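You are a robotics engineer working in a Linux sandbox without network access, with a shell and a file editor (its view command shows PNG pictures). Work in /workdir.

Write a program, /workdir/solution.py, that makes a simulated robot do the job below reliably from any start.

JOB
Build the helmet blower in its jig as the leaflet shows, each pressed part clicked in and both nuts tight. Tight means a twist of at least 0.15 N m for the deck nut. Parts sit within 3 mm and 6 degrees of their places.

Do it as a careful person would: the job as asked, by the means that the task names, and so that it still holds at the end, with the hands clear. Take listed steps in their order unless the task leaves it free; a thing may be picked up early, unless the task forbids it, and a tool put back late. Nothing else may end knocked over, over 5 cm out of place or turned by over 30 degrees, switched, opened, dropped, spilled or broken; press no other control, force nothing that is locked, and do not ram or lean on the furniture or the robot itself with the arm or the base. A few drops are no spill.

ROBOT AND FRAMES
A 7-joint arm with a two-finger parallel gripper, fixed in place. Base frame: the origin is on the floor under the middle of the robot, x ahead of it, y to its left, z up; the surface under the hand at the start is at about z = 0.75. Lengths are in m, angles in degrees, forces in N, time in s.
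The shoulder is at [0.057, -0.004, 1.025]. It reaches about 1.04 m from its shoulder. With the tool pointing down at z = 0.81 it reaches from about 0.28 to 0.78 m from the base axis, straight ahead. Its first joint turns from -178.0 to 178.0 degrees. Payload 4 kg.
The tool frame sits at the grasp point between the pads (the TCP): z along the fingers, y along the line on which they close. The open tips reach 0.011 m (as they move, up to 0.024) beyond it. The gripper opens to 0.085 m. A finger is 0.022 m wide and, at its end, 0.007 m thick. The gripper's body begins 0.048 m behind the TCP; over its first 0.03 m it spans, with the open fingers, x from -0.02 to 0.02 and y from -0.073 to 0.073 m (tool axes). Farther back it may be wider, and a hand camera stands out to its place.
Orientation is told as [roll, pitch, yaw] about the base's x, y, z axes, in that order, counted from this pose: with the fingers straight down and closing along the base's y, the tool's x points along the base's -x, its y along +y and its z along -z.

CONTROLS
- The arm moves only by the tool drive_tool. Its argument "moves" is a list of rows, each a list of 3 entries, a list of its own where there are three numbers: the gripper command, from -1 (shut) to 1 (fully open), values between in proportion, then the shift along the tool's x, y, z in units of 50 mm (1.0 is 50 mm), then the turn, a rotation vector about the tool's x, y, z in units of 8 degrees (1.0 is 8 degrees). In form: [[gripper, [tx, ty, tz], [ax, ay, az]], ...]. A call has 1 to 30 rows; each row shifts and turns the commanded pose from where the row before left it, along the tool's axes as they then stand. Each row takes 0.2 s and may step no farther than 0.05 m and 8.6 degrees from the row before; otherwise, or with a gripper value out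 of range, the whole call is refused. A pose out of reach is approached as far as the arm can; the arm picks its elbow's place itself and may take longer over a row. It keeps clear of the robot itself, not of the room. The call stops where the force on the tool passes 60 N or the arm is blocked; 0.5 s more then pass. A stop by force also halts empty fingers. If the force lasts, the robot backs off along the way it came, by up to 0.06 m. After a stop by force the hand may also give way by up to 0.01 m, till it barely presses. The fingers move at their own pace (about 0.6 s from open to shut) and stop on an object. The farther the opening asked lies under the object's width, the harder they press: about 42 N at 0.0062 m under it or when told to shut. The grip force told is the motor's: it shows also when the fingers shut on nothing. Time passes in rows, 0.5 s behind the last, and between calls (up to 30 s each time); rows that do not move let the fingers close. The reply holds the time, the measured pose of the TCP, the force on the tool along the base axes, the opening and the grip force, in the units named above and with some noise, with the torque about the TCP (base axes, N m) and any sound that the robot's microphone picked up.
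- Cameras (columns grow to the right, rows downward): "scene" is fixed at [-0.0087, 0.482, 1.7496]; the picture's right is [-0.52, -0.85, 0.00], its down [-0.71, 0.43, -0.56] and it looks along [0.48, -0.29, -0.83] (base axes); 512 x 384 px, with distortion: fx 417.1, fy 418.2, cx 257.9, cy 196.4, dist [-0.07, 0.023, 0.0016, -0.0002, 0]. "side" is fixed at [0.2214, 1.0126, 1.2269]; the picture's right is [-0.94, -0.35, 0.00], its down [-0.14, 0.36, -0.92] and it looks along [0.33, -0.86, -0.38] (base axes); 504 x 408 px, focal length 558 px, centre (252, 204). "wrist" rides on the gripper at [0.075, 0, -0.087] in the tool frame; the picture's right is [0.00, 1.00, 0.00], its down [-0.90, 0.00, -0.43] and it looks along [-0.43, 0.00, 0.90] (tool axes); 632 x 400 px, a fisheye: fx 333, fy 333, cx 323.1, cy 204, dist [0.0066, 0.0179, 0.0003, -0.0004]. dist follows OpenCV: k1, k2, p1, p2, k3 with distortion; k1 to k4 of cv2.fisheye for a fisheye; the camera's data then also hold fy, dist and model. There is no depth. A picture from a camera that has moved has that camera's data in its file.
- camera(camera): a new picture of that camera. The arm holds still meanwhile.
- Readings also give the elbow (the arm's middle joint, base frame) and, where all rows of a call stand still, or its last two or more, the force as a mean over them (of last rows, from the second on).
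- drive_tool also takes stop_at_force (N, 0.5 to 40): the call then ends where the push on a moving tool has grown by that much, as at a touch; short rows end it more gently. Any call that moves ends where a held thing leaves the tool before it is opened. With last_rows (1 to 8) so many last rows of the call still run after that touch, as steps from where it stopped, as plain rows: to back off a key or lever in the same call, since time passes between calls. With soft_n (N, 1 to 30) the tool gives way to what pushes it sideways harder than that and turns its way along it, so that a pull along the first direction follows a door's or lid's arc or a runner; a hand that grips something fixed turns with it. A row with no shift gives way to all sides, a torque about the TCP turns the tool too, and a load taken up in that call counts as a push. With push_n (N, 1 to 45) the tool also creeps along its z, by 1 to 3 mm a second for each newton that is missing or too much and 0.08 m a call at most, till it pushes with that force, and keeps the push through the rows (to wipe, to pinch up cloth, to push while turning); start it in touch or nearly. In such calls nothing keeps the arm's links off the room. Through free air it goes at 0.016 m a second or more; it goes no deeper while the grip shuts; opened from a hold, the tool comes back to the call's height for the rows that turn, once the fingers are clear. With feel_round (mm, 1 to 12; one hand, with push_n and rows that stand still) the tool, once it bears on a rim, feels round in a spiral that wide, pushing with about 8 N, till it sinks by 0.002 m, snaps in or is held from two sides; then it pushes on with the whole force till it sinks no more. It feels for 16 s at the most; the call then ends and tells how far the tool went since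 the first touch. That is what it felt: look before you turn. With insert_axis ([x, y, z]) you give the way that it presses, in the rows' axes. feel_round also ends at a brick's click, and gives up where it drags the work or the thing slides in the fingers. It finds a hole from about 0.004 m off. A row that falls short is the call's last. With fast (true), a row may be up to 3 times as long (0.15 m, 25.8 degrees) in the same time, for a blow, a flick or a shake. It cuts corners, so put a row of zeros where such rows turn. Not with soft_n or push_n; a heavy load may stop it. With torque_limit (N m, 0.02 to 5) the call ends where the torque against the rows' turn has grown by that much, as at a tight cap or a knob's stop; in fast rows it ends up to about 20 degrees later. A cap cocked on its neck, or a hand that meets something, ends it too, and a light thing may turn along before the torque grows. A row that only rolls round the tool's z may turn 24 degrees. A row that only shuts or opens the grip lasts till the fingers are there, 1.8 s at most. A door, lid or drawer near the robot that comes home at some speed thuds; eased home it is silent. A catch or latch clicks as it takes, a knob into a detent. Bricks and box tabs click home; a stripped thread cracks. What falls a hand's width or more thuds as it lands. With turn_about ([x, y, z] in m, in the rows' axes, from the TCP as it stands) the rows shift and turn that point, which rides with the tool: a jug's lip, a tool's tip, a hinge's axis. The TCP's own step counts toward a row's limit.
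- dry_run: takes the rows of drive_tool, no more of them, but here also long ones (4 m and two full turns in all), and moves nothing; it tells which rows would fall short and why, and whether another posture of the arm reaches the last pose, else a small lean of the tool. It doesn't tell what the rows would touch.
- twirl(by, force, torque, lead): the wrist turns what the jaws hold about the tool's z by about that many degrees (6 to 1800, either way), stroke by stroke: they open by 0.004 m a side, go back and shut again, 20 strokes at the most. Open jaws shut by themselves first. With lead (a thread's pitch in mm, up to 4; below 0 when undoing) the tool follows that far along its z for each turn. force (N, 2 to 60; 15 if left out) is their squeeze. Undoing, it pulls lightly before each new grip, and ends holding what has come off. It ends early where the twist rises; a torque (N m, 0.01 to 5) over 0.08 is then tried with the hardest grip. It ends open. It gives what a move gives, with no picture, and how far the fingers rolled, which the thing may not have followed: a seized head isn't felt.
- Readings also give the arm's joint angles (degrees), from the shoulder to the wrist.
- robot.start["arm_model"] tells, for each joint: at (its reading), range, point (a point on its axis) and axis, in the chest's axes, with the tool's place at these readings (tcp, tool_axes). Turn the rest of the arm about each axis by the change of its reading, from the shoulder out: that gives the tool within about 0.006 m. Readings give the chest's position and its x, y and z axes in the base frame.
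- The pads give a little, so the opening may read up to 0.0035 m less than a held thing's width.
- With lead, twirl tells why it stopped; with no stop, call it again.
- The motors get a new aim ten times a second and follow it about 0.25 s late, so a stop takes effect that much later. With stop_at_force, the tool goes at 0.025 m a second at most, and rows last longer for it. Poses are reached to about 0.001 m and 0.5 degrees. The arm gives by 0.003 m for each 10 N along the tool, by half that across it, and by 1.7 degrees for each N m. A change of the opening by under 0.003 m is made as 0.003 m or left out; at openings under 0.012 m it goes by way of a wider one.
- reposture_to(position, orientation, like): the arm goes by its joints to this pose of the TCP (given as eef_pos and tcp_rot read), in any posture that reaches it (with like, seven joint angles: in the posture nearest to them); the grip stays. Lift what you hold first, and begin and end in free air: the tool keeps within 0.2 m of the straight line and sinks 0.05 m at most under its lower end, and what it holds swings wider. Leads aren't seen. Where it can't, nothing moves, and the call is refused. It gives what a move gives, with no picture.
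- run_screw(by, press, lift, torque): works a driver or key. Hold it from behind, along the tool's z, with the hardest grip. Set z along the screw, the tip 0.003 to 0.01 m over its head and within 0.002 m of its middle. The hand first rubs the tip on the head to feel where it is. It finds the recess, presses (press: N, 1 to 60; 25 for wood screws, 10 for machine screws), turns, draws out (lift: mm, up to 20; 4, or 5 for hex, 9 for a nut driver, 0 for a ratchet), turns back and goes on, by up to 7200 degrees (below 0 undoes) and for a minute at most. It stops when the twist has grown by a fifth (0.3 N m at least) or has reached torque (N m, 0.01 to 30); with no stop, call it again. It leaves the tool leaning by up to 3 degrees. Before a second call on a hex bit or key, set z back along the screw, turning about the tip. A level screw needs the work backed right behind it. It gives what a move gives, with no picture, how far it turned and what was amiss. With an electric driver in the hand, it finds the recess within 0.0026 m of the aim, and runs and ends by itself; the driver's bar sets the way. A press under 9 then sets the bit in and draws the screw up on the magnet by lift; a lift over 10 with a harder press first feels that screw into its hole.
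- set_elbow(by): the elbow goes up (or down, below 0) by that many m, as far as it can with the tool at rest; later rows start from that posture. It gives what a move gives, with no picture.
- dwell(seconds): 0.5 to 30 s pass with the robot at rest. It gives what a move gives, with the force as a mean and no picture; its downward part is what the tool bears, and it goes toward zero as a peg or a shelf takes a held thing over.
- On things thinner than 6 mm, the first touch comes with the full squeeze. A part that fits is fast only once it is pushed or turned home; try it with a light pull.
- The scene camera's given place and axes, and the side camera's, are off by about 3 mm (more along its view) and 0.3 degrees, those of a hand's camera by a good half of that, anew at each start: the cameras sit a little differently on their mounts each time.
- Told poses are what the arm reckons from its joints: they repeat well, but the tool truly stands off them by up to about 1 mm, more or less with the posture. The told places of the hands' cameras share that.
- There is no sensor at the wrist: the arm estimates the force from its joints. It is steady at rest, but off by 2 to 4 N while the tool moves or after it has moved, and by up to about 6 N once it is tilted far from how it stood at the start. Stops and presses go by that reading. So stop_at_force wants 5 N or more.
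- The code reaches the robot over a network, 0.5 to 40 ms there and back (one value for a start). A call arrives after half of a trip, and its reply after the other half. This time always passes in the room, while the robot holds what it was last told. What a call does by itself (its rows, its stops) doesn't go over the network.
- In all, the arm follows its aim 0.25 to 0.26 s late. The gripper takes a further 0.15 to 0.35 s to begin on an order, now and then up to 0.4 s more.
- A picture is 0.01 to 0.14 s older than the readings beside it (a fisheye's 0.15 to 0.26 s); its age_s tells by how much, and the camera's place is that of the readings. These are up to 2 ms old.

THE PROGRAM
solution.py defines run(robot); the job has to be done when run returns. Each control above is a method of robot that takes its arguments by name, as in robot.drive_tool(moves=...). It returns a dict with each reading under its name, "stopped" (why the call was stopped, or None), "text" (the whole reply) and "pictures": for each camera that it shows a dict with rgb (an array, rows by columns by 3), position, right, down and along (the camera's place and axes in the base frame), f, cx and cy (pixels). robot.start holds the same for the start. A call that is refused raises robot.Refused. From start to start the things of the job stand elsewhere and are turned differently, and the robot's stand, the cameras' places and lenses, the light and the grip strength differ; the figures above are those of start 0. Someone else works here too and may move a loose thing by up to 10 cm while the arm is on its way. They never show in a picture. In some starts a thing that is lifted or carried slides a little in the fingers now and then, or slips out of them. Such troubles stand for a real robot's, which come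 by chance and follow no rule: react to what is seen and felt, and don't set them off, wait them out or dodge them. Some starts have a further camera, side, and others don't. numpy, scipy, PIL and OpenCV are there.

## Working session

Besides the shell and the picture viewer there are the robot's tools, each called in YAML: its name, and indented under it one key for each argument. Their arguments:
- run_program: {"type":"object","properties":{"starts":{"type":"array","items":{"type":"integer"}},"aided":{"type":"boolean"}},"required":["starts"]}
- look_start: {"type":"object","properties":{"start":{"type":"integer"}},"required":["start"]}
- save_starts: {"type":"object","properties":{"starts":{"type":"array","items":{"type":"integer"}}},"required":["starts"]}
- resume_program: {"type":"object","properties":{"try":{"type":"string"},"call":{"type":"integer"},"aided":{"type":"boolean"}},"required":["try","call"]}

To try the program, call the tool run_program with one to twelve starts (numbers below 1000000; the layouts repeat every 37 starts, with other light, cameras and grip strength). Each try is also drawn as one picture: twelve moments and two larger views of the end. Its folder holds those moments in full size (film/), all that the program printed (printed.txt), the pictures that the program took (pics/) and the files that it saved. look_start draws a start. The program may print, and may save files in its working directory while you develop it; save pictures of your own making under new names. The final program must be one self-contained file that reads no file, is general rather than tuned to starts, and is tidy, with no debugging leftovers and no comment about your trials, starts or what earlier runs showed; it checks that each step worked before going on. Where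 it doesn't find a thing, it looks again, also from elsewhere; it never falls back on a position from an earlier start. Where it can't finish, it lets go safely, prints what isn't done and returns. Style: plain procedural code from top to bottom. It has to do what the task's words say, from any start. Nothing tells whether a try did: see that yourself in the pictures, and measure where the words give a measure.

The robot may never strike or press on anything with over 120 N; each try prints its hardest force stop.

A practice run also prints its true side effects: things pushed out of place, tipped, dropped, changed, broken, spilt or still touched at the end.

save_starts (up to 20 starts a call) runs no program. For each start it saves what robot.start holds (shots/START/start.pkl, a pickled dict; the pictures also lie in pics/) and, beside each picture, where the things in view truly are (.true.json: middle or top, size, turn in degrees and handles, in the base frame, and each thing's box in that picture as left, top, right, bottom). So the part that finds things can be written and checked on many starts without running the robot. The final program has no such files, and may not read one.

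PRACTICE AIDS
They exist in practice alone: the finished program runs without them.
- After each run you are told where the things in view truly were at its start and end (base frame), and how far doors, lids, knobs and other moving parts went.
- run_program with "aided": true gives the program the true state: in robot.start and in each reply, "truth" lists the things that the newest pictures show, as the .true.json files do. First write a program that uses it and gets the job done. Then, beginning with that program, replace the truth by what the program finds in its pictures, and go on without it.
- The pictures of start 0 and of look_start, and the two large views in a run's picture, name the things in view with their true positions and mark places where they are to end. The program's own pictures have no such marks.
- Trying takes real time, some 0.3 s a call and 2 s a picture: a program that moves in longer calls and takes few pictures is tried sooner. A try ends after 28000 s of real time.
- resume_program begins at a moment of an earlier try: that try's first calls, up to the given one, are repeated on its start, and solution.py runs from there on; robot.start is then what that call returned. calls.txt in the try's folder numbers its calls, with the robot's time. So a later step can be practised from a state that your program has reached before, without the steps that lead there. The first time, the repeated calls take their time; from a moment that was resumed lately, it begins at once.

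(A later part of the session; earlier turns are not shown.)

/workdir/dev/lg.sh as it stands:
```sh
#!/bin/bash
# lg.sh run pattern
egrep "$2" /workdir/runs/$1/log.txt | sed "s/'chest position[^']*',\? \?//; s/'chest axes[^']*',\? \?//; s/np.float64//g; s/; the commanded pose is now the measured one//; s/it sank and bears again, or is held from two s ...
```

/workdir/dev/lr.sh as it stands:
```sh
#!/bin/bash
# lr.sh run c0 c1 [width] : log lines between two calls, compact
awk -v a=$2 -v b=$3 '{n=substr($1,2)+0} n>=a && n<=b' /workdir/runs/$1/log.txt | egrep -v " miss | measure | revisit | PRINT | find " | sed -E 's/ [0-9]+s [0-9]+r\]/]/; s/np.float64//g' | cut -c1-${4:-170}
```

run_program:
  starts: [124,126,130,133,137,140,141,142,143,144,145,146]
  aided: true

```text
start 124: the program ran to its end; ended at 1255 s after 688 calls; force stops 0; side effects: none; picture: runs/016_start124/film.png
truly, at the start (base frame, m): air filter middle [0.316, -0.549, 0.78], turned -135.0 degrees; air filter middle [0.284, -0.581, 0.78], turned -135.0 degrees; blower deck middle [0.472, -0.225, 0.785], turned 7.0 degrees; heater ring middle [0.242, -0.624, 0.771], turned -135.0 degrees; fan motor middle [0.253, -0.493, 0.777], turned -135.0 degrees; fan middle [0.201, -0.548, 0.767], turned -135.0 degrees; thermal cutout middle [0.16, -0.574, 0.763], turned -50.0 degrees; timer middle [0.071, -0.605, 0.763], turned 128.0 degrees; deck nut middle [0.574, -0.099, 0.756], turned -55.0 degrees; deck nut middle [0.647, -0.077, 0.762], turned 126.0 degrees; air duct middle [0.185, -0.68, 0.801], turned -135.0 degrees; nozzle guard middle [0.088, -0.76, 0.773], turned -129.0 degrees; timer wheel middle [0.097, -0.671, 0.763], turned 6.0 degrees; liner prop middle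 [0.626, -0.194, 0.798], turned -135.0 degrees; liner prop middle [0.661, -0.23, 0.798], turned -135.0 degrees; liner prop middle [0.665, -0.155, 0.798], turned -135.0 degrees
truly, at the end (base frame, m): air filter middle [0.334, -0.476, 0.784], turned -135.0 degrees; air filter middle [0.434, -0.376, 0.784], turned -135.0 degrees; blower deck middle [0.384, -0.424, 0.803], turned -135.0 degrees; heater ring middle [0.385, -0.425, 0.833], turned -105.0 degrees; fan motor middle [0.384, -0.426, 0.781], turned -135.0 degrees; fan middle [0.384, -0.426, 0.802], turned -126.0 degrees; thermal cutout middle [0.374, -0.373, 0.774], turned 45.0 degrees; timer middle [0.332, -0.415, 0.794], turned -135.0 degrees; deck nut middle [0.347, -0.462, 0.824], turned -103.0 degrees; deck nut middle [0.421, -0.389, 0.824], turned 49.0 degrees; air duct middle [0.384, -0.424, 0.863], turned -120.0 degrees; nozzle guard middle [0.384, -0.424, 0.918], turned -99.0 degrees; timer wheel middle [0.332, -0.415, 0.826], turned 21.0 degrees; liner prop middle [0.368, -0.507, 0.861], turned 179.0 degrees; liner prop middle [0.301, -0.44, 0.861], turned 178.0 degrees; liner prop middle [0.467, -0.408, 0.861], turned -165.0 degrees

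start 126: the program ran to its end; ended at 1412 s after 763 calls; force stops 0; side effects: none; picture: runs/016_start126/film.png
truly, at the start (base frame, m): air filter middle [0.352, -0.514, 0.78], turned -135.0 degrees; air filter middle [0.32, -0.546, 0.78], turned -135.0 degrees; blower deck middle [0.496, -0.186, 0.785], turned -79.0 degrees; heater ring middle [0.267, -0.589, 0.771], turned 42.0 degrees; fan motor middle [0.288, -0.457, 0.777], turned -135.0 degrees; fan middle [0.237, -0.513, 0.767], turned -135.0 degrees; thermal cutout middle [0.186, -0.546, 0.763], turned -7.0 degrees; timer middle [0.146, -0.599, 0.79], turned -135.0 degrees; deck nut middle [0.691, -0.025, 0.756], turned -81.0 degrees; deck nut middle [0.752, -0.106, 0.762], turned -62.0 degrees; air duct middle [0.207, -0.638, 0.784], turned 134.0 degrees; nozzle guard middle [0.097, -0.698, 0.773], turned -47.0 degrees; timer wheel middle [0.098, -0.614, 0.763], turned -104.0 degrees; liner prop middle [0.661, -0.159, 0.798], turned -135.0 degrees; liner prop middle [0.697, -0.194, 0.798], turned -135.0 degrees; liner prop middle [0.7, -0.12, 0.798], turned -135.0 degrees
truly, at the end (base frame, m): air filter middle [0.369, -0.441, 0.784], turned -135.0 degrees; air filter middle [0.47, -0.34, 0.784], turned 45.0 degrees; blower deck middle [0.419, -0.389, 0.803], turned -135.0 degrees; heater ring middle [0.42, -0.389, 0.833], turned 118.0 degrees; fan motor middle [0.419, -0.39, 0.781], turned -75.0 degrees; fan middle [0.419, -0.391, 0.802], turned -105.0 degrees; thermal cutout middle [0.409, -0.338, 0.774], turned 45.0 degrees; timer middle [0.367, -0.381, 0.794], turned -135.0 degrees; deck nut middle [0.383, -0.427, 0.824], turned 97.0 degrees; deck nut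 middle [0.456, -0.353, 0.824], turned -72.0 degrees; air duct middle [0.419, -0.389, 0.863], turned 0.0 degrees; nozzle guard middle [0.419, -0.39, 0.918], turned 30.0 degrees; timer wheel middle [0.367, -0.381, 0.826], turned -44.0 degrees; liner prop middle [0.403, -0.472, 0.861], turned 180.0 degrees; liner prop middle [0.337, -0.406, 0.861], turned 180.0 degrees; liner prop middle [0.502, -0.373, 0.861], turned -166.0 degrees

start 130: the program ran to its end; ended at 1621 s after 834 calls; force stops 0; side effects: none; picture: runs/016_start130/film.png
truly, at the start (base frame, m): air filter middle [0.352, -0.585, 0.78], turned -135.0 degrees; air filter middle [0.32, -0.617, 0.78], turned -135.0 degrees; blower deck middle [0.483, -0.285, 0.785], turned -44.0 degrees; heater ring middle [0.277, -0.659, 0.771], turned -135.0 degrees; fan motor middle [0.489, -0.574, 0.765], turned 120.0 degrees; fan middle [0.237, -0.584, 0.767], turned -135.0 degrees; thermal cutout middle [0.141, -0.643, 0.763], turned 129.0 degrees; timer middle [0.167, -0.694, 0.766], turned 97.0 degrees; deck nut middle [0.617, -0.262, 0.762], turned -44.0 degrees; deck nut middle [0.631, -0.132, 0.762], turned -108.0 degrees; air duct middle [0.221, -0.716, 0.801], turned -135.0 degrees; nozzle guard middle [0.104, -0.789, 0.772], turned -59.0 degrees; timer wheel middle [0.059, -0.738, 0.76], turned 171.0 degrees; liner prop middle [0.661, -0.23, 0.798], turned -135.0 degrees; liner prop middle [0.697, -0.265, 0.798], turned -135.0 degrees; liner prop middle [0.7, -0.191, 0.798], turned -135.0 degrees
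truly, at the end (base frame, m): air filter middle [0.369, -0.511, 0.784], turned -135.0 degrees; air filter middle [0.47, -0.411, 0.784], turned -135.0 degrees; blower deck middle [0.42, -0.461, 0.803], turned -135.0 degrees; heater ring middle [0.42, -0.46, 0.833], turned -90.0 degrees; fan motor middle [0.419, -0.461, 0.781], turned 179.0 degrees; fan middle [0.419, -0.462, 0.802], turned -105.0 degrees; thermal cutout middle [0.409, -0.409, 0.774], turned 45.0 degrees; timer middle [0.367, -0.452, 0.795], turned -134.0 degrees; deck nut middle [0.456, -0.424, 0.824], turned -117.0 degrees; deck nut middle [0.383, -0.498, 0.824], turned 176.0 degrees; air duct middle [0.42, -0.461, 0.863], turned -105.0 degrees; nozzle guard middle [0.42, -0.461, 0.918], turned -1.0 degrees; timer wheel middle [0.367, -0.452, 0.826], turned -148.0 degrees; liner prop middle [0.404, -0.544, 0.861], turned -150.0 degrees; liner prop middle [0.338, -0.477, 0.861], turned -166.0 degrees; liner prop middle [0.503, -0.445, 0.861], turned -165.0 degrees

start 133: the program ran to its end; ended at 1213 s after 668 calls; force stops 0; side effects: none; picture: runs/016_start133/film.png
truly, at the start (base frame, m): air filter middle [0.387, -0.479, 0.78], turned -135.0 degrees; air filter middle [0.355, -0.51, 0.78], turned -135.0 degrees; blower deck middle [0.569, -0.196, 0.785], turned -72.0 degrees; heater ring middle [0.313, -0.553, 0.771], turned -135.0 degrees; fan motor middle [0.547, -0.451, 0.765], turned -110.0 degrees; fan middle [0.322, -0.419, 0.767], turned -23.0 degrees; thermal cutout middle [0.227, -0.536, 0.763], turned -78.0 degrees; timer middle [0.159, -0.56, 0.766], turned 8.0 degrees; deck nut middle [0.656, -0.018, 0.756], turned 58.0 degrees; deck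 nut middle [0.718, -0.048, 0.762], turned 129.0 degrees; air duct middle [0.256, -0.609, 0.801], turned -135.0 degrees; nozzle guard middle [0.183, -0.648, 0.774], turned -59.0 degrees; timer wheel middle [0.204, -0.579, 0.763], turned 16.0 degrees; liner prop middle [0.697, -0.124, 0.798], turned -135.0 degrees; liner prop middle [0.732, -0.159, 0.798], turned -135.0 degrees; liner prop middle [0.735, -0.085, 0.798], turned -135.0 degrees
truly, at the end (base frame, m): air filter middle [0.404, -0.406, 0.784], turned -135.0 degrees; air filter middle [0.504, -0.306, 0.784], turned 45.0 degrees; blower deck middle [0.454, -0.355, 0.803], turned -136.0 degrees; heater ring middle [0.455, -0.355, 0.833], turned -91.0 degrees; fan motor middle [0.454, -0.356, 0.781], turned -103.0 degrees; fan middle [0.455, -0.356, 0.802], turned -17.0 degrees; thermal cutout middle [0.444, -0.303, 0.774], turned 44.0 degrees; timer middle [0.402, -0.346, 0.794], turned 44.0 degrees; deck nut middle [0.417, -0.392, 0.824], turned 9.0 degrees; deck nut middle [0.491, -0.319, 0.824], turned 152.0 degrees; air duct middle [0.454, -0.355, 0.863], turned -106.0 degrees; nozzle guard middle [0.454, -0.355, 0.918], turned -30.0 degrees; timer wheel middle [0.402, -0.346, 0.826], turned 30.0 degrees; liner prop middle [0.437, -0.437, 0.861], turned -166.0 degrees; liner prop middle [0.371, -0.37, 0.861], turned -165.0 degrees; liner prop middle [0.537, -0.339, 0.861], turned -165.0 degrees

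start 137: the program ran to its end; ended at 1253 s after 696 calls; force stops 0; side effects: none; picture: runs/016_start137/film.png
truly, at the start (base frame, m): air filter middle [0.524, -0.485, 0.774], turned 135.0 degrees; air filter middle [0.355, -0.581, 0.78], turned -135.0 degrees; blower deck middle [0.583, -0.265, 0.785], turned 38.0 degrees; heater ring middle [0.313, -0.624, 0.771], turned -135.0 degrees; fan motor middle [0.344, -0.489, 0.771], turned -121.0 degrees; fan middle [0.248, -0.534, 0.767], turned -44.0 degrees; thermal cutout middle [0.283, -0.582, 0.763], turned 24.0 degrees; timer middle [0.147, -0.595, 0.763], turned 168.0 degrees; deck nut middle [0.658, -0.14, 0.762], turned 139.0 degrees; deck nut middle [0.729, -0.08, 0.762], turned -21.0 degrees; air duct middle [0.256, -0.68, 0.801], turned -135.0 degrees; nozzle guard middle [0.196, -0.74, 0.774], turned -135.0 degrees; timer wheel middle [0.115, -0.667, 0.763], turned -82.0 degrees; liner prop middle [0.697, -0.194, 0.798], turned -135.0 degrees; liner prop middle [0.732, -0.23, 0.798], turned -135.0 degrees; liner prop middle [0.735, -0.156, 0.798], turned -135.0 degrees
truly, at the end (base frame, m): air filter middle [0.504, -0.376, 0.784], turned -135.0 degrees; air filter middle [0.403, -0.477, 0.784], turned -135.0 degrees; blower deck middle [0.454, -0.425, 0.803], turned -135.0 degrees; heater ring middle [0.453, -0.425, 0.833], turned -90.0 degrees; fan motor middle [0.454, -0.426, 0.781], turned 61.0 degrees; fan middle [0.454, -0.426, 0.802], turned -23.0 degrees; thermal cutout middle [0.444, -0.374, 0.774], turned 45.0 degrees; timer middle [0.401, -0.417, 0.794], turned -135.0 degrees; deck nut middle [0.417, -0.463, 0.824], turned 47.0 degrees; deck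 nut middle [0.49, -0.389, 0.824], turned -39.0 degrees; air duct middle [0.454, -0.425, 0.863], turned -105.0 degrees; nozzle guard middle [0.454, -0.425, 0.918], turned -105.0 degrees; timer wheel middle [0.401, -0.417, 0.826], turned -52.0 degrees; liner prop middle [0.438, -0.508, 0.861], turned -180.0 degrees; liner prop middle [0.371, -0.442, 0.861], turned 179.0 degrees; liner prop middle [0.536, -0.409, 0.861], turned -165.0 degrees

start 140: the program ran to its end; ended at 1567 s after 845 calls; force stops 0; side effects: none; picture: runs/016_start140/film.png
truly, at the start (base frame, m): air filter middle [0.214, -0.708, 0.78], turned -134.0 degrees; air filter middle [0.284, -0.652, 0.78], turned -135.0 degrees; blower deck middle [0.463, -0.278, 0.785], turned 100.0 degrees; heater ring middle [0.235, -0.663, 0.771], turned 129.0 degrees; fan motor middle [0.489, -0.557, 0.765], turned -120.0 degrees; fan middle [0.236, -0.565, 0.767], turned -62.0 degrees; thermal cutout middle [0.193, -0.631, 0.763], turned -141.0 degrees; timer middle [0.098, -0.683, 0.766], turned -141.0 degrees; deck nut middle [0.566, -0.381, 0.762], turned 16.0 degrees; deck nut middle [0.52, -0.45, 0.762], turned -1.0 degrees; air duct middle [0.173, -0.749, 0.784], turned 60.0 degrees; nozzle guard middle [0.057, -0.812, 0.772], turned -25.0 degrees; timer wheel middle [0.047, -0.698, 0.757], turned -166.0 degrees; liner prop middle [0.626, -0.265, 0.798], turned -135.0 degrees; liner prop middle [0.661, -0.3, 0.798], turned -135.0 degrees; liner prop middle [0.665, -0.226, 0.798], turned -135.0 degrees
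truly, at the end (base frame, m): air filter middle [0.434, -0.446, 0.784], turned -135.0 degrees; air filter middle [0.334, -0.547, 0.784], turned -135.0 degrees; blower deck middle [0.384, -0.495, 0.803], turned -135.0 degrees; heater ring middle [0.384, -0.496, 0.833], turned 138.0 degrees; fan motor middle [0.384, -0.497, 0.781], turned -161.0 degrees; fan middle [0.384, -0.497, 0.802], turned -53.0 degrees; thermal cutout middle [0.374, -0.444, 0.774], turned 45.0 degrees; timer middle [0.332, -0.487, 0.794], turned -135.0 degrees; deck nut middle [0.347, -0.534, 0.824], turned -23.0 degrees; deck nut middle [0.421, -0.46, 0.824], turned -72.0 degrees; air duct middle [0.384, -0.495, 0.863], turned -131.0 degrees; nozzle guard middle [0.383, -0.496, 0.918], turned 30.0 degrees; timer wheel middle [0.332, -0.487, 0.826], turned -165.0 degrees; liner prop middle [0.368, -0.578, 0.861], turned -165.0 degrees; liner prop middle [0.301, -0.512, 0.861], turned -164.0 degrees; liner prop middle [0.467, -0.479, 0.861], turned -165.0 degrees

start 141: the program ran to its end; ended at 1300 s after 691 calls; force stops 0; side effects: none; picture: runs/016_start141/film.png
truly, at the start (base frame, m): air filter middle [0.387, -0.549, 0.78], turned -135.0 degrees; air filter middle [0.355, -0.581, 0.78], turned -135.0 degrees; blower deck middle [0.569, -0.271, 0.785], turned -41.0 degrees; heater ring middle [0.313, -0.624, 0.771], turned -135.0 degrees; fan motor middle [0.578, -0.47, 0.765], turned -52.0 degrees; fan middle [0.272, -0.548, 0.767], turned -135.0 degrees; thermal cutout middle [0.216, -0.581, 0.763], turned 25.0 degrees; timer middle [0.243, -0.742, 0.766], turned -46.0 degrees; deck nut middle [0.795, -0.128, 0.759], turned 36.0 degrees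; deck nut middle [0.708, -0.061, 0.762], turned -99.0 degrees; air duct middle [0.256, -0.68, 0.801], turned -135.0 degrees; nozzle guard middle [0.173, -0.703, 0.774], turned -132.0 degrees; timer wheel middle [0.096, -0.708, 0.757], turned 166.0 degrees; liner prop middle [0.697, -0.194, 0.798], turned -135.0 degrees; liner prop middle [0.732, -0.23, 0.798], turned -135.0 degrees; liner prop middle [0.735, -0.155, 0.798], turned -135.0 degrees
truly, at the end (base frame, m): air filter middle [0.404, -0.476, 0.784], turned -135.0 degrees; air filter middle [0.505, -0.376, 0.784], turned 45.0 degrees; blower deck middle [0.455, -0.425, 0.803], turned -135.0 degrees; heater ring middle [0.455, -0.425, 0.833], turned -90.0 degrees; fan motor middle [0.454, -0.426, 0.781], turned -98.0 degrees; fan middle [0.454, -0.427, 0.802], turned -105.0 degrees; thermal cutout middle [0.445, -0.374, 0.774], turned 45.0 degrees; timer middle [0.402, -0.416, 0.794], turned -135.0 degrees; deck nut middle [0.491, -0.389, 0.824], turned -103.0 degrees; deck nut middle [0.418, -0.463, 0.824], turned 168.0 degrees; air duct middle [0.455, -0.425, 0.863], turned -105.0 degrees; nozzle guard middle [0.455, -0.425, 0.918], turned -90.0 degrees; timer wheel middle [0.402, -0.416, 0.826], turned -104.0 degrees; liner prop middle [0.439, -0.508, 0.861], turned 179.0 degrees; liner prop middle [0.372, -0.441, 0.861], turned 180.0 degrees; liner prop middle [0.538, -0.409, 0.861], turned -165.0 degrees

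start 142: the program ran to its end; ended at 1675 s after 866 calls; force stops 0; side effects: none; picture: runs/016_start142/film.png
truly, at the start (base frame, m): air filter middle [0.316, -0.549, 0.78], turned -135.0 degrees; air filter middle [0.284, -0.581, 0.78], turned -135.0 degrees; blower deck middle [0.498, -0.253, 0.785], turned 20.0 degrees; heater ring middle [0.242, -0.624, 0.771], turned -135.0 degrees; fan motor middle [0.252, -0.519, 0.771], turned 39.0 degrees; fan middle [0.201, -0.548, 0.767], turned -135.0 degrees; thermal cutout middle [0.119, -0.588, 0.763], turned 47.0 degrees; timer middle [0.083, -0.643, 0.766], turned 144.0 degrees; deck nut middle [0.707, -0.137, 0.762], turned -102.0 degrees; deck nut middle [0.657, -0.057, 0.756], turned -119.0 degrees; air duct middle [0.185, -0.68, 0.801], turned -135.0 degrees; nozzle guard middle [0.125, -0.74, 0.774], turned -135.0 degrees; timer wheel middle [0.044, -0.715, 0.761], turned -24.0 degrees; liner prop middle [0.626, -0.194, 0.798], turned -135.0 degrees; liner prop middle [0.661, -0.23, 0.798], turned -135.0 degrees; liner prop middle [0.665, -0.155, 0.798], turned -135.0 degrees
truly, at the end (base frame, m): air filter middle [0.333, -0.477, 0.784], turned -135.0 degrees; air filter middle [0.434, -0.376, 0.784], turned 45.0 degrees; blower deck middle [0.384, -0.425, 0.803], turned -135.0 degrees; heater ring middle [0.385, -0.426, 0.833], turned -105.0 degrees; fan motor middle [0.384, -0.426, 0.781], turned -135.0 degrees; fan middle [0.383, -0.427, 0.802], turned -119.0 degrees; thermal cutout middle [0.374, -0.374, 0.774], turned 45.0 degrees; timer middle [0.331, -0.416, 0.794], turned -135.0 degrees; deck nut middle [0.42, -0.39, 0.824], turned 153.0 degrees; deck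 nut middle [0.347, -0.463, 0.824], turned 110.0 degrees; air duct middle [0.384, -0.425, 0.863], turned -120.0 degrees; nozzle guard middle [0.384, -0.425, 0.918], turned -105.0 degrees; timer wheel middle [0.331, -0.416, 0.826], turned 34.0 degrees; liner prop middle [0.367, -0.508, 0.861], turned 179.0 degrees; liner prop middle [0.301, -0.441, 0.861], turned 180.0 degrees; liner prop middle [0.466, -0.409, 0.861], turned -165.0 degrees

start 143: the program ran to its end; ended at 1442 s after 761 calls; force stops 0; side effects: none; picture: runs/016_start143/film.png
truly, at the start (base frame, m): air filter middle [0.49, -0.486, 0.774], turned 122.0 degrees; air filter middle [0.284, -0.581, 0.78], turned -135.0 degrees; blower deck middle [0.534, -0.275, 0.785], turned -135.0 degrees; heater ring middle [0.254, -0.636, 0.771], turned 167.0 degrees; fan motor middle [0.249, -0.488, 0.771], turned -80.0 degrees; fan middle [0.201, -0.548, 0.767], turned -135.0 degrees; thermal cutout middle [0.392, -0.555, 0.76], turned 172.0 degrees; timer middle [0.069, -0.691, 0.766], turned -148.0 degrees; deck nut middle [0.507, -0.167, 0.756], turned -116.0 degrees; deck nut middle [0.704, -0.137, 0.762], turned -143.0 degrees; air duct middle [0.185, -0.68, 0.801], turned -135.0 degrees; nozzle guard middle [0.11, -0.771, 0.774], turned -79.0 degrees; timer wheel middle [0.027, -0.677, 0.763], turned 169.0 degrees; liner prop middle [0.626, -0.194, 0.798], turned -135.0 degrees; liner prop middle [0.661, -0.23, 0.798], turned -135.0 degrees; liner prop middle [0.665, -0.156, 0.798], turned -135.0 degrees
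truly, at the end (base frame, m): air filter middle [0.433, -0.376, 0.784], turned 45.0 degrees; air filter middle [0.333, -0.477, 0.784], turned -135.0 degrees; blower deck middle [0.384, -0.426, 0.803], turned -135.0 degrees; heater ring middle [0.384, -0.425, 0.833], turned -148.0 degrees; fan motor middle [0.383, -0.427, 0.781], turned 58.0 degrees; fan middle [0.383, -0.427, 0.802], turned -119.0 degrees; timer middle [0.331, -0.417, 0.794], turned -135.0 degrees; deck nut middle [0.347, -0.463, 0.824], turned -161.0 degrees; deck nut middle [0.42, -0.39, 0.824], turned 95.0 degrees; air duct middle [0.384, -0.426, 0.863], turned -122.0 degrees; nozzle guard middle [0.384, -0.426, 0.918], turned -42.0 degrees; timer wheel middle [0.331, -0.417, 0.826], turned -116.0 degrees; liner prop middle [0.367, -0.508, 0.861], turned 180.0 degrees; liner prop middle [0.301, -0.441, 0.861], turned 179.0 degrees; liner prop middle [0.466, -0.41, 0.861], turned -166.0 degrees; liner prop middle [0.4, -0.343, 0.861], turned -165.0 degrees

start 144: the program ran to its end; ended at 1374 s after 726 calls; force stops 0; side effects: none; picture: runs/016_start144/film.png
truly, at the start (base frame, m): air filter middle [0.387, -0.479, 0.78], turned -135.0 degrees; air filter middle [0.355, -0.51, 0.78], turned -135.0 degrees; blower deck middle [0.555, -0.201, 0.785], turned 134.0 degrees; heater ring middle [0.313, -0.553, 0.771], turned -135.0 degrees; fan motor middle [0.323, -0.422, 0.777], turned -135.0 degrees; fan middle [0.272, -0.478, 0.767], turned -135.0 degrees; thermal cutout middle [0.454, -0.487, 0.761], turned 110.0 degrees; timer middle [0.058, -0.484, 0.76], turned -1.0 degrees; deck nut middle [0.771, -0.063, 0.762], turned -91.0 degrees; deck nut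 middle [0.721, -0.013, 0.762], turned 153.0 degrees; air duct middle [0.256, -0.609, 0.801], turned -135.0 degrees; nozzle guard middle [0.183, -0.667, 0.774], turned -129.0 degrees; timer wheel middle [0.136, -0.54, 0.757], turned 146.0 degrees; liner prop middle [0.697, -0.124, 0.798], turned -135.0 degrees; liner prop middle [0.732, -0.159, 0.798], turned -135.0 degrees; liner prop middle [0.735, -0.085, 0.798], turned -135.0 degrees
truly, at the end (base frame, m): air filter middle [0.404, -0.405, 0.784], turned -135.0 degrees; air filter middle [0.505, -0.305, 0.784], turned 45.0 degrees; blower deck middle [0.454, -0.354, 0.803], turned -135.0 degrees; heater ring middle [0.454, -0.355, 0.833], turned -90.0 degrees; fan motor middle [0.454, -0.355, 0.781], turned -93.0 degrees; fan middle [0.454, -0.356, 0.802], turned -121.0 degrees; thermal cutout middle [0.445, -0.303, 0.774], turned -135.0 degrees; timer middle [0.402, -0.345, 0.794], turned 45.0 degrees; deck nut middle [0.491, -0.319, 0.824], turned -114.0 degrees; deck nut middle [0.417, -0.392, 0.824], turned 64.0 degrees; air duct middle [0.454, -0.354, 0.863], turned -105.0 degrees; nozzle guard middle [0.454, -0.354, 0.918], turned -88.0 degrees; timer wheel middle [0.402, -0.345, 0.826], turned 146.0 degrees; liner prop middle [0.437, -0.437, 0.861], turned -167.0 degrees; liner prop middle [0.371, -0.37, 0.861], turned -165.0 degrees; liner prop middle [0.537, -0.338, 0.861], turned -165.0 degrees

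start 145: the program ran to its end; ended at 1275 s after 677 calls; force stops 0; side effects: none; picture: runs/016_start145/film.png
truly, at the start (base frame, m): air filter middle [0.236, -0.625, 0.78], turned -46.0 degrees; air filter middle [0.355, -0.581, 0.78], turned -135.0 degrees; blower deck middle [0.566, -0.197, 0.785], turned 140.0 degrees; heater ring middle [0.313, -0.624, 0.771], turned -135.0 degrees; fan motor middle [0.323, -0.493, 0.777], turned -135.0 degrees; fan middle [0.272, -0.548, 0.767], turned -135.0 degrees; thermal cutout middle [0.221, -0.595, 0.77], turned -135.0 degrees; timer middle [0.083, -0.703, 0.763], turned 27.0 degrees; deck nut middle [0.619, -0.319, 0.762], turned -79.0 degrees; deck nut middle [0.588, -0.399, 0.762], turned -8.0 degrees; air duct middle [0.256, -0.68, 0.801], turned -135.0 degrees; nozzle guard middle [0.172, -0.787, 0.772], turned -127.0 degrees; timer wheel middle [0.062, -0.607, 0.757], turned 81.0 degrees; liner prop middle [0.697, -0.194, 0.798], turned -135.0 degrees; liner prop middle [0.732, -0.23, 0.798], turned -135.0 degrees; liner prop middle [0.735, -0.155, 0.798], turned -135.0 degrees
truly, at the end (base frame, m): air filter middle [0.404, -0.477, 0.784], turned -135.0 degrees; air filter middle [0.504, -0.376, 0.784], turned 45.0 degrees; blower deck middle [0.454, -0.425, 0.803], turned -135.0 degrees; heater ring middle [0.454, -0.425, 0.833], turned -90.0 degrees; fan motor middle [0.454, -0.426, 0.781], turned -150.0 degrees; fan middle [0.454, -0.427, 0.802], turned -103.0 degrees; thermal cutout middle [0.444, -0.374, 0.774], turned -135.0 degrees; timer middle [0.402, -0.416, 0.794], turned -136.0 degrees; deck nut middle [0.417, -0.463, 0.824], turned -161.0 degrees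; deck nut middle [0.491, -0.389, 0.824], turned 17.0 degrees; air duct middle [0.454, -0.425, 0.863], turned -105.0 degrees; nozzle guard middle [0.454, -0.425, 0.918], turned -75.0 degrees; timer wheel middle [0.402, -0.416, 0.826], turned 141.0 degrees; liner prop middle [0.438, -0.508, 0.861], turned 179.0 degrees; liner prop middle [0.371, -0.442, 0.861], turned -180.0 degrees; liner prop middle [0.537, -0.408, 0.861], turned -165.0 degrees

start 146: the program ran to its end; ended at 1322 s after 711 calls; force stops 0; side effects: none; picture: runs/016_start146/film.png
truly, at the start (base frame, m): air filter middle [0.477, -0.199, 0.78], turned 91.0 degrees; air filter middle [0.562, -0.21, 0.78], turned -90.0 degrees; blower deck middle [0.498, 0.17, 0.785], turned 25.0 degrees; heater ring middle [0.562, -0.27, 0.771], turned -90.0 degrees; fan motor middle [0.484, -0.145, 0.771], turned -4.0 degrees; fan middle [0.48, -0.246, 0.767], turned -90.0 degrees; thermal cutout middle [0.475, -0.358, 0.763], turned 8.0 degrees; timer middle [0.532, -0.405, 0.766], turned 177.0 degrees; deck nut middle [0.429, 0.025, 0.759], turned 173.0 degrees; deck nut middle [0.566, 0.423, 0.756], turned -59.0 degrees; air duct middle [0.562, -0.35, 0.801], turned -90.0 degrees; nozzle guard middle [0.56, -0.477, 0.773], turned 71.0 degrees; timer wheel middle [0.434, -0.474, 0.761], turned 174.0 degrees; liner prop middle [0.53, 0.305, 0.798], turned -90.0 degrees; liner prop middle [0.58, 0.305, 0.798], turned -90.0 degrees; liner prop middle [0.53, 0.36, 0.798], turned -90.0 degrees
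truly, at the end (base frame, m): air filter middle [0.522, -0.101, 0.784], turned 90.0 degrees; air filter middle [0.523, 0.041, 0.784], turned 89.0 degrees; blower deck middle [0.522, -0.029, 0.803], turned -91.0 degrees; heater ring middle [0.522, -0.03, 0.833], turned -45.0 degrees; fan motor middle [0.522, -0.03, 0.781], turned 121.0 degrees; fan middle [0.523, -0.03, 0.802], turned -60.0 degrees; thermal cutout middle [0.479, 0.0, 0.774], turned 90.0 degrees; timer middle [0.478, -0.06, 0.794], turned -90.0 degrees; deck nut middle [0.522, -0.082, 0.824], turned 138.0 degrees; deck nut middle [0.523, 0.022, 0.824], turned -120.0 degrees; air duct middle [0.522, -0.029, 0.863], turned -61.0 degrees; nozzle guard middle [0.522, -0.029, 0.918], turned 166.0 degrees; timer wheel middle [0.478, -0.059, 0.826], turned -64.0 degrees; liner prop middle [0.569, -0.1, 0.861], turned -136.0 degrees; liner prop middle [0.475, -0.099, 0.861], turned -136.0 degrees; liner prop middle [0.57, 0.04, 0.861], turned -135.0 degrees
```

```bash
cd /workdir; for s in 124 126 130 133 137 140 141 142 143 144 145 146; do echo "== $s"; dev/lg.sh 016_start$s "fallen|TROUBLE the|STUCK|plan.*None|way out|topple|MISSED|no click|FINISHED|PRINT The|not found \['" 170; done
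```

```text
== 124
[685 1251s 2597r] PRINT The blower is built.
[688 1254s 2601r] FINISHED []
== 126
[62 109s 269r] fallen motor 0.54 ('(110.9,-34.1,-0.5 yaw15.1 tilt0.7)', 'T(0.8,0.4,-0.6 z[0.756, 0.798] tilt0 yaw-135.0)')
[272 501s 1056r] TROUBLE the arm did not get where it was sent stopped in row 19: the held thing left the tool
[587 1111s 2452r] TROUBLE the duct does not go in None
[665 1247s 2675r] PRINT The guard is down on its seat, but no click was heard.
[760 1408s 2936r] PRINT The blower is built.
[763 1412s 2940r] FINISHED []
== 130
[65 128s 280r] TROUBLE the arm did not get where it was sent stopped in row 4: the held thing left the tool
[92 172s 349r] TROUBLE the arm did not get where it was sent stopped in row 7: the held thing left the tool
[107 192s 405r] fallen motor 0.36 ('(307.9,-214.7,25.9 yaw134.7 tilt158.2)', 'T(6.1,5.8,-2.2 z[0.744, 0.786] tilt90 yaw174.0)')
[133 254s 517r] fallen motor 0.37 ('(312.4,-233.2,5.7 yaw39.7 tilt87.3)', 'T(-4.6,-3.4,-2.1 z[0.744, 0.786] tilt90 yaw174.0)')
[722 1433s 2828r] TROUBLE the prop 1 is no longer where it was None
[831 1618s 3056r] PRINT The blower is built.
[834 1621s 3059r] FINISHED []
== 133
[665 1209s 2541r] PRINT The blower is built.
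[668 1213s 2546r] FINISHED []
== 137
[693 1250s 2596r] PRINT The blower is built.
[696 1254s 2599r] FINISHED []
== 140
[150 280s 541r] MISSED heater ring 0.24 (223.1,13.1,0.4 yaw0.0 tilt0.2) T(-16.2,25.3,0.6 z[0.756, 0.786] tilt0 yaw123.0)
[150 280s 541r] MISSED heater ring 0.11 (223.1,13.1,0.4 yaw0.0 tilt0.2) T(-16.2,25.3,0.6 z[0.756, 0.786] tilt0 yaw123.0)
[294 550s 1154r] TROUBLE the cutout does not click in this way up None
[306 575s 1199r] way out [3. 0.] 1.8922968755092167 2.484496775991582
[737 1385s 2770r] PRINT The guard is down on its seat, but no click was heard.
[841 1564s 3034r] PRINT The blower is built.
[844 1567s 3036r] FINISHED []
== 141
[688 1296s 2548r] PRINT The blower is built.
[691 1300s 2553r] FINISHED []
== 142
[260 503s 1113r] TROUBLE the cutout does not click in this way up None
[272 526s 1158r] way out [0. 3.] 1.1510894419779565 1.624502782505539
[483 936s 2020r] TROUBLE the arm did not get where it was sent stopped in row 13: the held thing left the tool
[749 1448s 3019r] TROUBLE the prop 1 does not sit right None
[863 1672s 3266r] PRINT The blower is built.
[866 1675s 3269r] FINISHED []
== 143
[257 494s 1087r] TROUBLE the cutout does not click in this way up None
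[269 515s 1135r] way out [0. 0.] 2.6317373449373904 2.6317373449373904
[758 1439s 2954r] PRINT The blower is built.
[761 1442s 2959r] FINISHED []
== 144
[226 426s 918r] TROUBLE the cutout does not click in this way up None
[238 450s 968r] way out [0. 0.] 2.2457912951691785 2.2457912951691785
[723 1370s 2806r] PRINT The blower is built.
[726 1374s 2810r] FINISHED []
== 145
[674 1272s 2706r] PRINT The blower is built.
[677 1275s 2710r] FINISHED []
== 146
[708 1318s 2674r] PRINT The blower is built.
[711 1322s 2678r] FINISHED []
```

```bash
cd /workdir; dev/lr.sh 016_start126 555 668 230; echo; dev/lr.sh 016_start140 690 740 230
```

```text
[556] leaned 31.8 [1.2, 0.7, 1.7] False
[557] felt 18.1 [0.7 2.4 -18.1 1.7 0.2 -0.1] ['chest axes: [[1.0, 0.0, 0.0], [0.0, 1.0, -0.0001], [0.0, 0.0001, 1.0]]', 'stopped in row 2: it sank and bears again, or is held from two sides; the commanded pose is now the measured 
[558] pressed 0 17.0 [2.7 2.7 -17.0 1.7 0.8 -0.3] [-0.6, 3.7, 15.2] False T(0.9,-1.1,16.2 z[0.818, 0.91] tilt178 yaw2.0)
[559] pressed 0 16.5 [2.8 2.7 -16.5 1.7 0.8 -0.4] [-0.1, 4.2, 15.6] False T(1.0,-1.2,15.7 z[0.818, 0.91] tilt178 yaw2.0)
[564] host 0.69 [-0.7 -0.5 0.0 0.0 0.0 -0.4] 0.45
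[565] lined [0.8 -0.1 -0.0 0.2 0.2 -0.4] T(0.5,-0.5,15.6 z[0.822, 0.914] tilt179 yaw1.0)
[566] entered 17.1 of 15.0 [1.1 -0.2 -17.1 0.1 0.0 -0.3] [1.9, -0.4, 2.6] False T(0.7,-0.6,15.3 z[0.819, 0.91] tilt179 yaw1.0)
[568] leaned 17.1 [1.6, 1.0, 1.6] False
[569] felt 15.8 [-0.5 0.5 -15.8 -0.2 0.5 1.7] ['chest position: [0.0001, 0.0003, 1.0248]', 'chest axes: [[1.0, 0.0, 0.0], [0.0, 1.0, -0.0001], [0.0, 0.0001, 1.0]]'] False T(0.1,-0.3,15.0 z[0.819, 0.909] tilt180 yaw-2.0)
[570] pressed 0 15.7 [-0.3 0.8 -15.7 -0.0 0.4 0.5] [0.0, -0.5, 15.8] False T(0.1,-0.5,14.9 z[0.819, 0.909] tilt180 yaw-1.0)
[577] host 0.7 [-0.3 -1.0 0.0 -0.0 0.0 -0.1] 0.49
[578] lined [-0.2 0.1 0.0 0.1 0.2 -0.1] T(0.0,0.2,15.1 z[0.824, 0.915] tilt179 yaw0.0)
[579] entered 16.2 of 15.0 [-0.5 0.5 -16.2 -0.0 0.3 -0.1] [1.7, -1.4, 1.5] False T(-0.5,-0.0,14.4 z[0.819, 0.91] tilt179 yaw0.0)
[581] leaned 16.0 [1.1, -1.3, 3.5] False
[582] felt 14.6 [2.7 -4.1 -14.6 -1.1 -0.2 3.6] ['chest position: [-0.0002, 0.0003, 1.0248]', 'chest axes: [[1.0, 0.0, 0.0003], [0.0, 1.0, -0.0001], [-0.0003, 0.0001, 1.0]]'] False T(1.3,-0.2,13.8 z[0.818, 0.91] tilt178 yaw-4.0)
[583] pressed 0 14.5 [3.3 -4.0 -14.5 -0.9 0.2 3.5] [-12.2, -0.2, 17.4] False T(1.9,-0.8,13.7 z[0.818, 0.911] tilt177 yaw-4.0)
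[587] TROUBLE the duct does not go in None
[594] put 13.4 [1.1, -0.2, 0.6] True T(0.5,-0.4,0.1 z[0.75, 0.841] tilt179 yaw-40.0)
[601] inspect duct 0.64 (359.9,-171.3,-6.0 yaw20.0 tilt0.0) moved [-0.5 -1.2 0.0 -0.0 -0.0 -0.0] T(-0.3,-0.4,0.1 z[0.75, 0.84] tilt180 yaw-40.0)
[601] plan duct seat c0.6 w57 tipz60.0 m5/5 lean0/0 wrist7/2
[603] hover 0.66 [-0.2 -0.0 0.0 0.0 0.0 0.0] T(-0.3,-0.2,0.1 z[0.75, 0.84] tilt180 yaw-40.0)
[606] grip 55.3 of 57.0 25.9 [0.4 -0.3 -0.4 -0.0 0.2 0.1]
[611] host 0.69 [-1.5 -1.1 0.0 -0.0 0.0 0.0] 0.47
[612] lined [0.3 -0.4 0.0 0.1 0.1 0.0] T(0.4,0.2,0.2 z[0.839, 0.929] tilt180 yaw0.0)
[613] entered 1.2 of 15.0 [0.4 -0.1 -1.2 0.1 0.0 0.0] [1.4, 0.6, 5.7] False T(0.2,-0.1,0.4 z[0.819, 0.909] tilt180 yaw0.0)
[614] pressed 0 1.0 [0.7 -0.0 -1.0 0.1 0.1 -0.1] [-0.1, 2.4, 15.5] False T(0.4,-0.4,0.2 z[0.819, 0.909] tilt180 yaw0.0)
[620] poked 28 -0.2 [1.0 -0.3 0.2 -0.0 -0.1 -0.1] [0.5, -0.2, 1.9] True True ['heard: snap'] T(0.5,-0.3,0.2 z[0.818, 0.908] tilt180 yaw0.0)
[621] CHECKPOINT guard peakMB 240
[626] inspect guard 0.44 (442.3,-9.0,0.0 yaw44.5 tilt12.6) moved [0.9 -1.1 0.7 -0.1 0.4 0.7] T(0.1,-0.4,0.8 z[0.749, 0.797] tilt13 yaw-47.0)
[626] plan guard bench c2.1 w57 tipz7.0 m5/5 lean3/11 wrist-33/2 to(360.0,-170.0,-6.0 yaw73.2 tilt0.0)
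[628] hover 0.59 [-0.2 0.1 -0.0 0.1 -0.1 -0.6] T(0.2,-0.1,0.8 z[0.749, 0.797] tilt13 yaw-47.0)
[631] grip 55.6 of 56.6 34.5 [0.2 0.1 -0.1 0.1 -0.2 -0.0]
[634] put 0.6 [-0.7, 0.3, 1.7] True T(-0.4,0.6,0.3 z[0.75, 0.787] tilt0 yaw-18.0)
[641] inspect guard 0.52 (360.5,-169.4,-6.0 yaw72.5 tilt0.0) moved [0.7 -0.3 -0.0 -0.0 -0.0 -0.6] T(-0.3,-0.1,0.3 z[0.75, 0.786] tilt0 yaw-17.0)
[641] plan guard seat c2.2 w57 tipz10.8 m5/5 lean0/0 wrist-1/2
[643] hover 0.54 [-0.2 -0.1 0.0 -0.0 0.0 0.3] T(-0.5,-0.0,0.3 z[0.75, 0.786] tilt0 yaw-17.0)
[646] grip 55.3 of 56.6 28.8 [0.1 0.3 0.4 0.0 -0.0 0.0]
[651] host 0.62 [-1.5 0.2 -0.0 0.0 -0.0 -0.0] 0.49
[652] lined [-0.1 -0.2 0.0 0.2 0.1 0.2] T(0.5,-0.0,0.4 z[0.913, 0.95] tilt0 yaw30.0)
[653] entered -0.3 of 7.7 [0.8 -0.3 0.3 0.1 0.0 -0.2] [1.5, -0.3, 4.0] False T(0.1,-0.6,0.4 z[0.9, 0.937] tilt0 yaw30.0)
[654] pressed 0 -0.5 [0.9 -0.3 0.5 -0.1 0.2 -0.2] [-0.4, 2.7, 18.4] False T(0.2,0.2,0.2 z[0.9, 0.936] tilt0 yaw30.0)
[660] poked 28 -0.2 [0.6 0.1 0.2 0.3 0.4 -0.3] [-0.2, 0.2, 3.7] True False [] T(0.2,0.2,0.8 z[0.9, 0.936] tilt0 yaw30.0)
[664] poked 40 -0.4 [0.8 -0.4 0.4 0.2 0.2 -0.3] [-1.0, 2.9, 8.7] True False [] T(0.2,0.2,0.8 z[0.9, 0.936] tilt0 yaw30.0)
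[665] CHECKPOINT prop 1 peakMB 240

[690] CHECKPOINT guard peakMB 240
[695] inspect guard 0.49 (451.9,-7.7,-1.6 yaw20.0 tilt9.2) moved [1.0 -0.3 0.2 -0.3 0.4 -0.0] T(0.3,0.2,0.5 z[0.748, 0.796] tilt10 yaw-25.0)
[695] plan guard bench c2.9 w57 tipz12.1 m5/5 lean24/33 wrist-32/-4 to(240.0,-170.0,-6.0 yaw50.7 tilt0.0)
[697] hover 0.59 [-0.3 0.1 -0.0 0.0 -0.0 -0.1] T(0.5,0.4,0.5 z[0.748, 0.796] tilt10 yaw-25.0)
[700] grip 56.8 of 56.6 29.0 [0.5 -0.1 -0.7 0.0 0.1 -0.3]
[703] put 0.1 [-1.1, -0.1, 6.4] False T(0.3,1.8,-0.6 z[0.75, 0.788] tilt2 yaw7.0)
[710] inspect guard 0.52 (240.6,-169.5,-6.0 yaw51.9 tilt0.0) moved [0.8 -0.1 0.0 0.0 0.0 1.2] T(0.2,0.1,0.4 z[0.75, 0.786] tilt0 yaw7.0)
[710] plan guard seat c2.2 w57 tipz10.8 m5/5 lean0/0 wrist3/-3
[712] hover 0.56 [-0.3 0.1 0.0 -0.0 0.0 0.2] T(0.3,0.4,0.4 z[0.75, 0.786] tilt0 yaw7.0)
[715] grip 56.8 of 56.6 24.8 [0.4 -0.2 0.1 -0.2 -0.1 0.2]
[720] host 0.59 [0.8 -1.2 0.0 0.0 0.0 -0.0] 0.54
[721] lined [0.6 0.1 -0.0 -0.0 0.1 -0.1] T(-0.4,0.4,0.8 z[0.914, 0.95] tilt0 yaw30.0)
[722] entered 8.1 of 7.7 [0.1 0.3 -8.1 -0.0 0.1 -0.1] [0.6, -2.5, 2.1] False T(0.2,0.7,0.9 z[0.908, 0.944] tilt0 yaw30.0)
[724] leaned 8.1 [0.9, -2.6, 2.1] False
[725] felt -0.1 [-0.6 1.4 0.1 -0.0 -0.1 -0.1] ['chest axes: [[1.0, 0.0, 0.0], [0.0, 1.0, 0.0], [0.0, 0.0, 1.0]]', 'stopped in row 2: it sank and bears again, or is held from two sides; the commanded pose is now the measured one'] 
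[726] pressed 0 -0.2 [-0.4 1.4 0.2 -0.0 0.3 -0.1] [-4.1, 4.0, 14.5] False T(0.1,0.6,0.6 z[0.9, 0.936] tilt0 yaw30.0)
[732] poked 28 -0.5 [0.7 -0.1 0.5 0.0 0.6 -0.0] [-2.2, 1.5, 4.0] True False [] T(0.0,0.6,0.8 z[0.9, 0.936] tilt0 yaw30.0)
[736] poked 40 -0.5 [0.6 -0.0 0.5 0.0 0.3 -0.0] [0.1, -1.7, 2.7] True False [] T(0.0,1.6,0.8 z[0.9, 0.936] tilt0 yaw30.0)
[737] CHECKPOINT prop 1 peakMB 240
```

```bash
cd /workdir; for d in runs/01[1-6]_start*; do n=$(grep -c "no click was heard" $d/log.txt 2>/dev/null); [ "$n" != "0" ] && grep "no click was heard" $d/log.txt | sed "s|^|$d |"; done 2>/dev/null
```

```text
runs/012_start44 [167 322s 960r] PRINT The right filter is down on its seat, but no click was heard.
runs/012_start44 [199 386s 1165r] PRINT The left filter is down on its seat, but no click was heard.
runs/012_start44 [411 781s 2295r] PRINT The deck is down on its seat, but no click was heard.
runs/012_start44 [667 1278s 3494r] PRINT The heater ring is down on its seat, but no click was heard.
runs/012_start51 [318 558s 1505r] PRINT The right filter is down on its seat, but no click was heard.
runs/012_start51 [350 620s 1682r] PRINT The left filter is down on its seat, but no click was heard.
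runs/012_start51 [503 887s 2282r] PRINT The deck is down on its seat, but no click was heard.
runs/012_start51 [942 1591s 3375r] PRINT The heater ring is down on its seat, but no click was heard.
runs/012_start53 [115 228s 674r] PRINT The right filter is down on its seat, but no click was heard.
runs/012_start53 [144 284s 833r] PRINT The left filter is down on its seat, but no click was heard.
runs/012_start53 [220 418s 1248r] PRINT The deck is down on its seat, but no click was heard.
runs/012_start53 [481 917s 2709r] PRINT The heater ring is down on its seat, but no click was heard.
runs/012_start54 [121 232s 679r] PRINT The right filter is down on its seat, but no click was heard.
runs/012_start54 [150 287s 836r] PRINT The left filter is down on its seat, but no click was heard.
runs/012_start54 [280 542s 1519r] PRINT The deck is down on its seat, but no click was heard.
runs/012_start54 [545 1051s 2816r] PRINT The heater ring is down on its seat, but no click was heard.
runs/012_start55 [117 222s 701r] PRINT The right filter is down on its seat, but no click was heard.
runs/012_start55 [146 276s 855r] PRINT The left filter is down on its seat, but no click was heard.
runs/012_start55 [254 489s 1421r] PRINT The deck is down on its seat, but no click was heard.
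runs/012_start55 [493 933s 2620r] PRINT The heater ring is down on its seat, but no click was heard.
runs/012_start57 [148 316s 983r] PRINT The right filter is down on its seat, but no click was heard.
runs/012_start57 [180 381s 1184r] PRINT The left filter is down on its seat, but no click was heard.
runs/012_start57 [288 574s 1700r] PRINT The deck is down on its seat, but no click was heard.
runs/012_start57 [528 1026s 2848r] PRINT The heater ring is down on its seat, but no click was heard.
runs/012_start58 [144 293s 870r] PRINT The right filter is down on its seat, but no click was heard.
runs/012_start58 [178 368s 1121r] PRINT The left filter is down on its seat, but no click was heard.
runs/012_start58 [384 750s 2061r] PRINT The deck is down on its seat, but no click was heard.
runs/012_start58 [638 1243s 3208r] PRINT The heater ring is down on its seat, but no click was heard.
runs/012_start60 [122 235s 696r] PRINT The right filter is down on its seat, but no click was heard.
runs/012_start60 [152 288s 845r] PRINT The left filter is down on its seat, but no click was heard.
runs/012_start60 [282 534s 1542r] PRINT The deck is down on its seat, but no click was heard.
runs/012_start60 [565 1078s 2947r] PRINT The heater ring is down on its seat, but no click was heard.
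runs/012_start61 [167 316s 906r] PRINT The right filter is down on its seat, but no click was heard.
runs/012_start61 [198 372s 1083r] PRINT The left filter is down on its seat, but no click was heard.
runs/012_start61 [397 732s 2074r] PRINT The deck is down on its seat, but no click was heard.
runs/012_start61 [682 1265s 3311r] PRINT The heater ring is down on its seat, but no click was heard.
runs/012_start62 [119 228s 664r] PRINT The right filter is down on its seat, but no click was heard.
runs/012_start62 [153 302s 913r] PRINT The left filter is down on its seat, but no click was heard.
runs/012_start62 [243 463s 1346r] PRINT The deck is down on its seat, but no click was heard.
runs/012_start62 [496 937s 2600r] PRINT The heater ring is down on its seat, but no click was heard.
runs/012_start64 [133 254s 740r] PRINT The right filter is down on its seat, but no click was heard.
runs/012_start64 [164 310s 900r] PRINT The left filter is down on its seat, but no click was heard.
runs/012_start64 [259 483s 1385r] PRINT The deck is down on its seat, but no click was heard.
runs/012_start64 [539 1008s 2729r] PRINT The heater ring is down on its seat, but no click was heard.
runs/012_start65 [135 270s 771r] PRINT The right filter is down on its seat, but no click was heard.
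runs/012_start65 [164 319s 918r] PRINT The left filter is down on its seat, but no click was heard.
runs/012_start65 [268 517s 1437r] PRINT The deck is down on its seat, but no click was heard.
runs/012_start65 [528 1001s 2708r] PRINT The heater ring is down on its seat, but no click was heard.
runs/014_start86 [730 1659s 2680r] PRINT The guard is down on its seat, but no click was heard.
runs/016_start126 [665 1247s 2675r] PRINT The guard is down on its seat, but no click was heard.
runs/016_start140 [737 1385s 2770r] PRINT The guard is down on its seat, but no click was heard.
```

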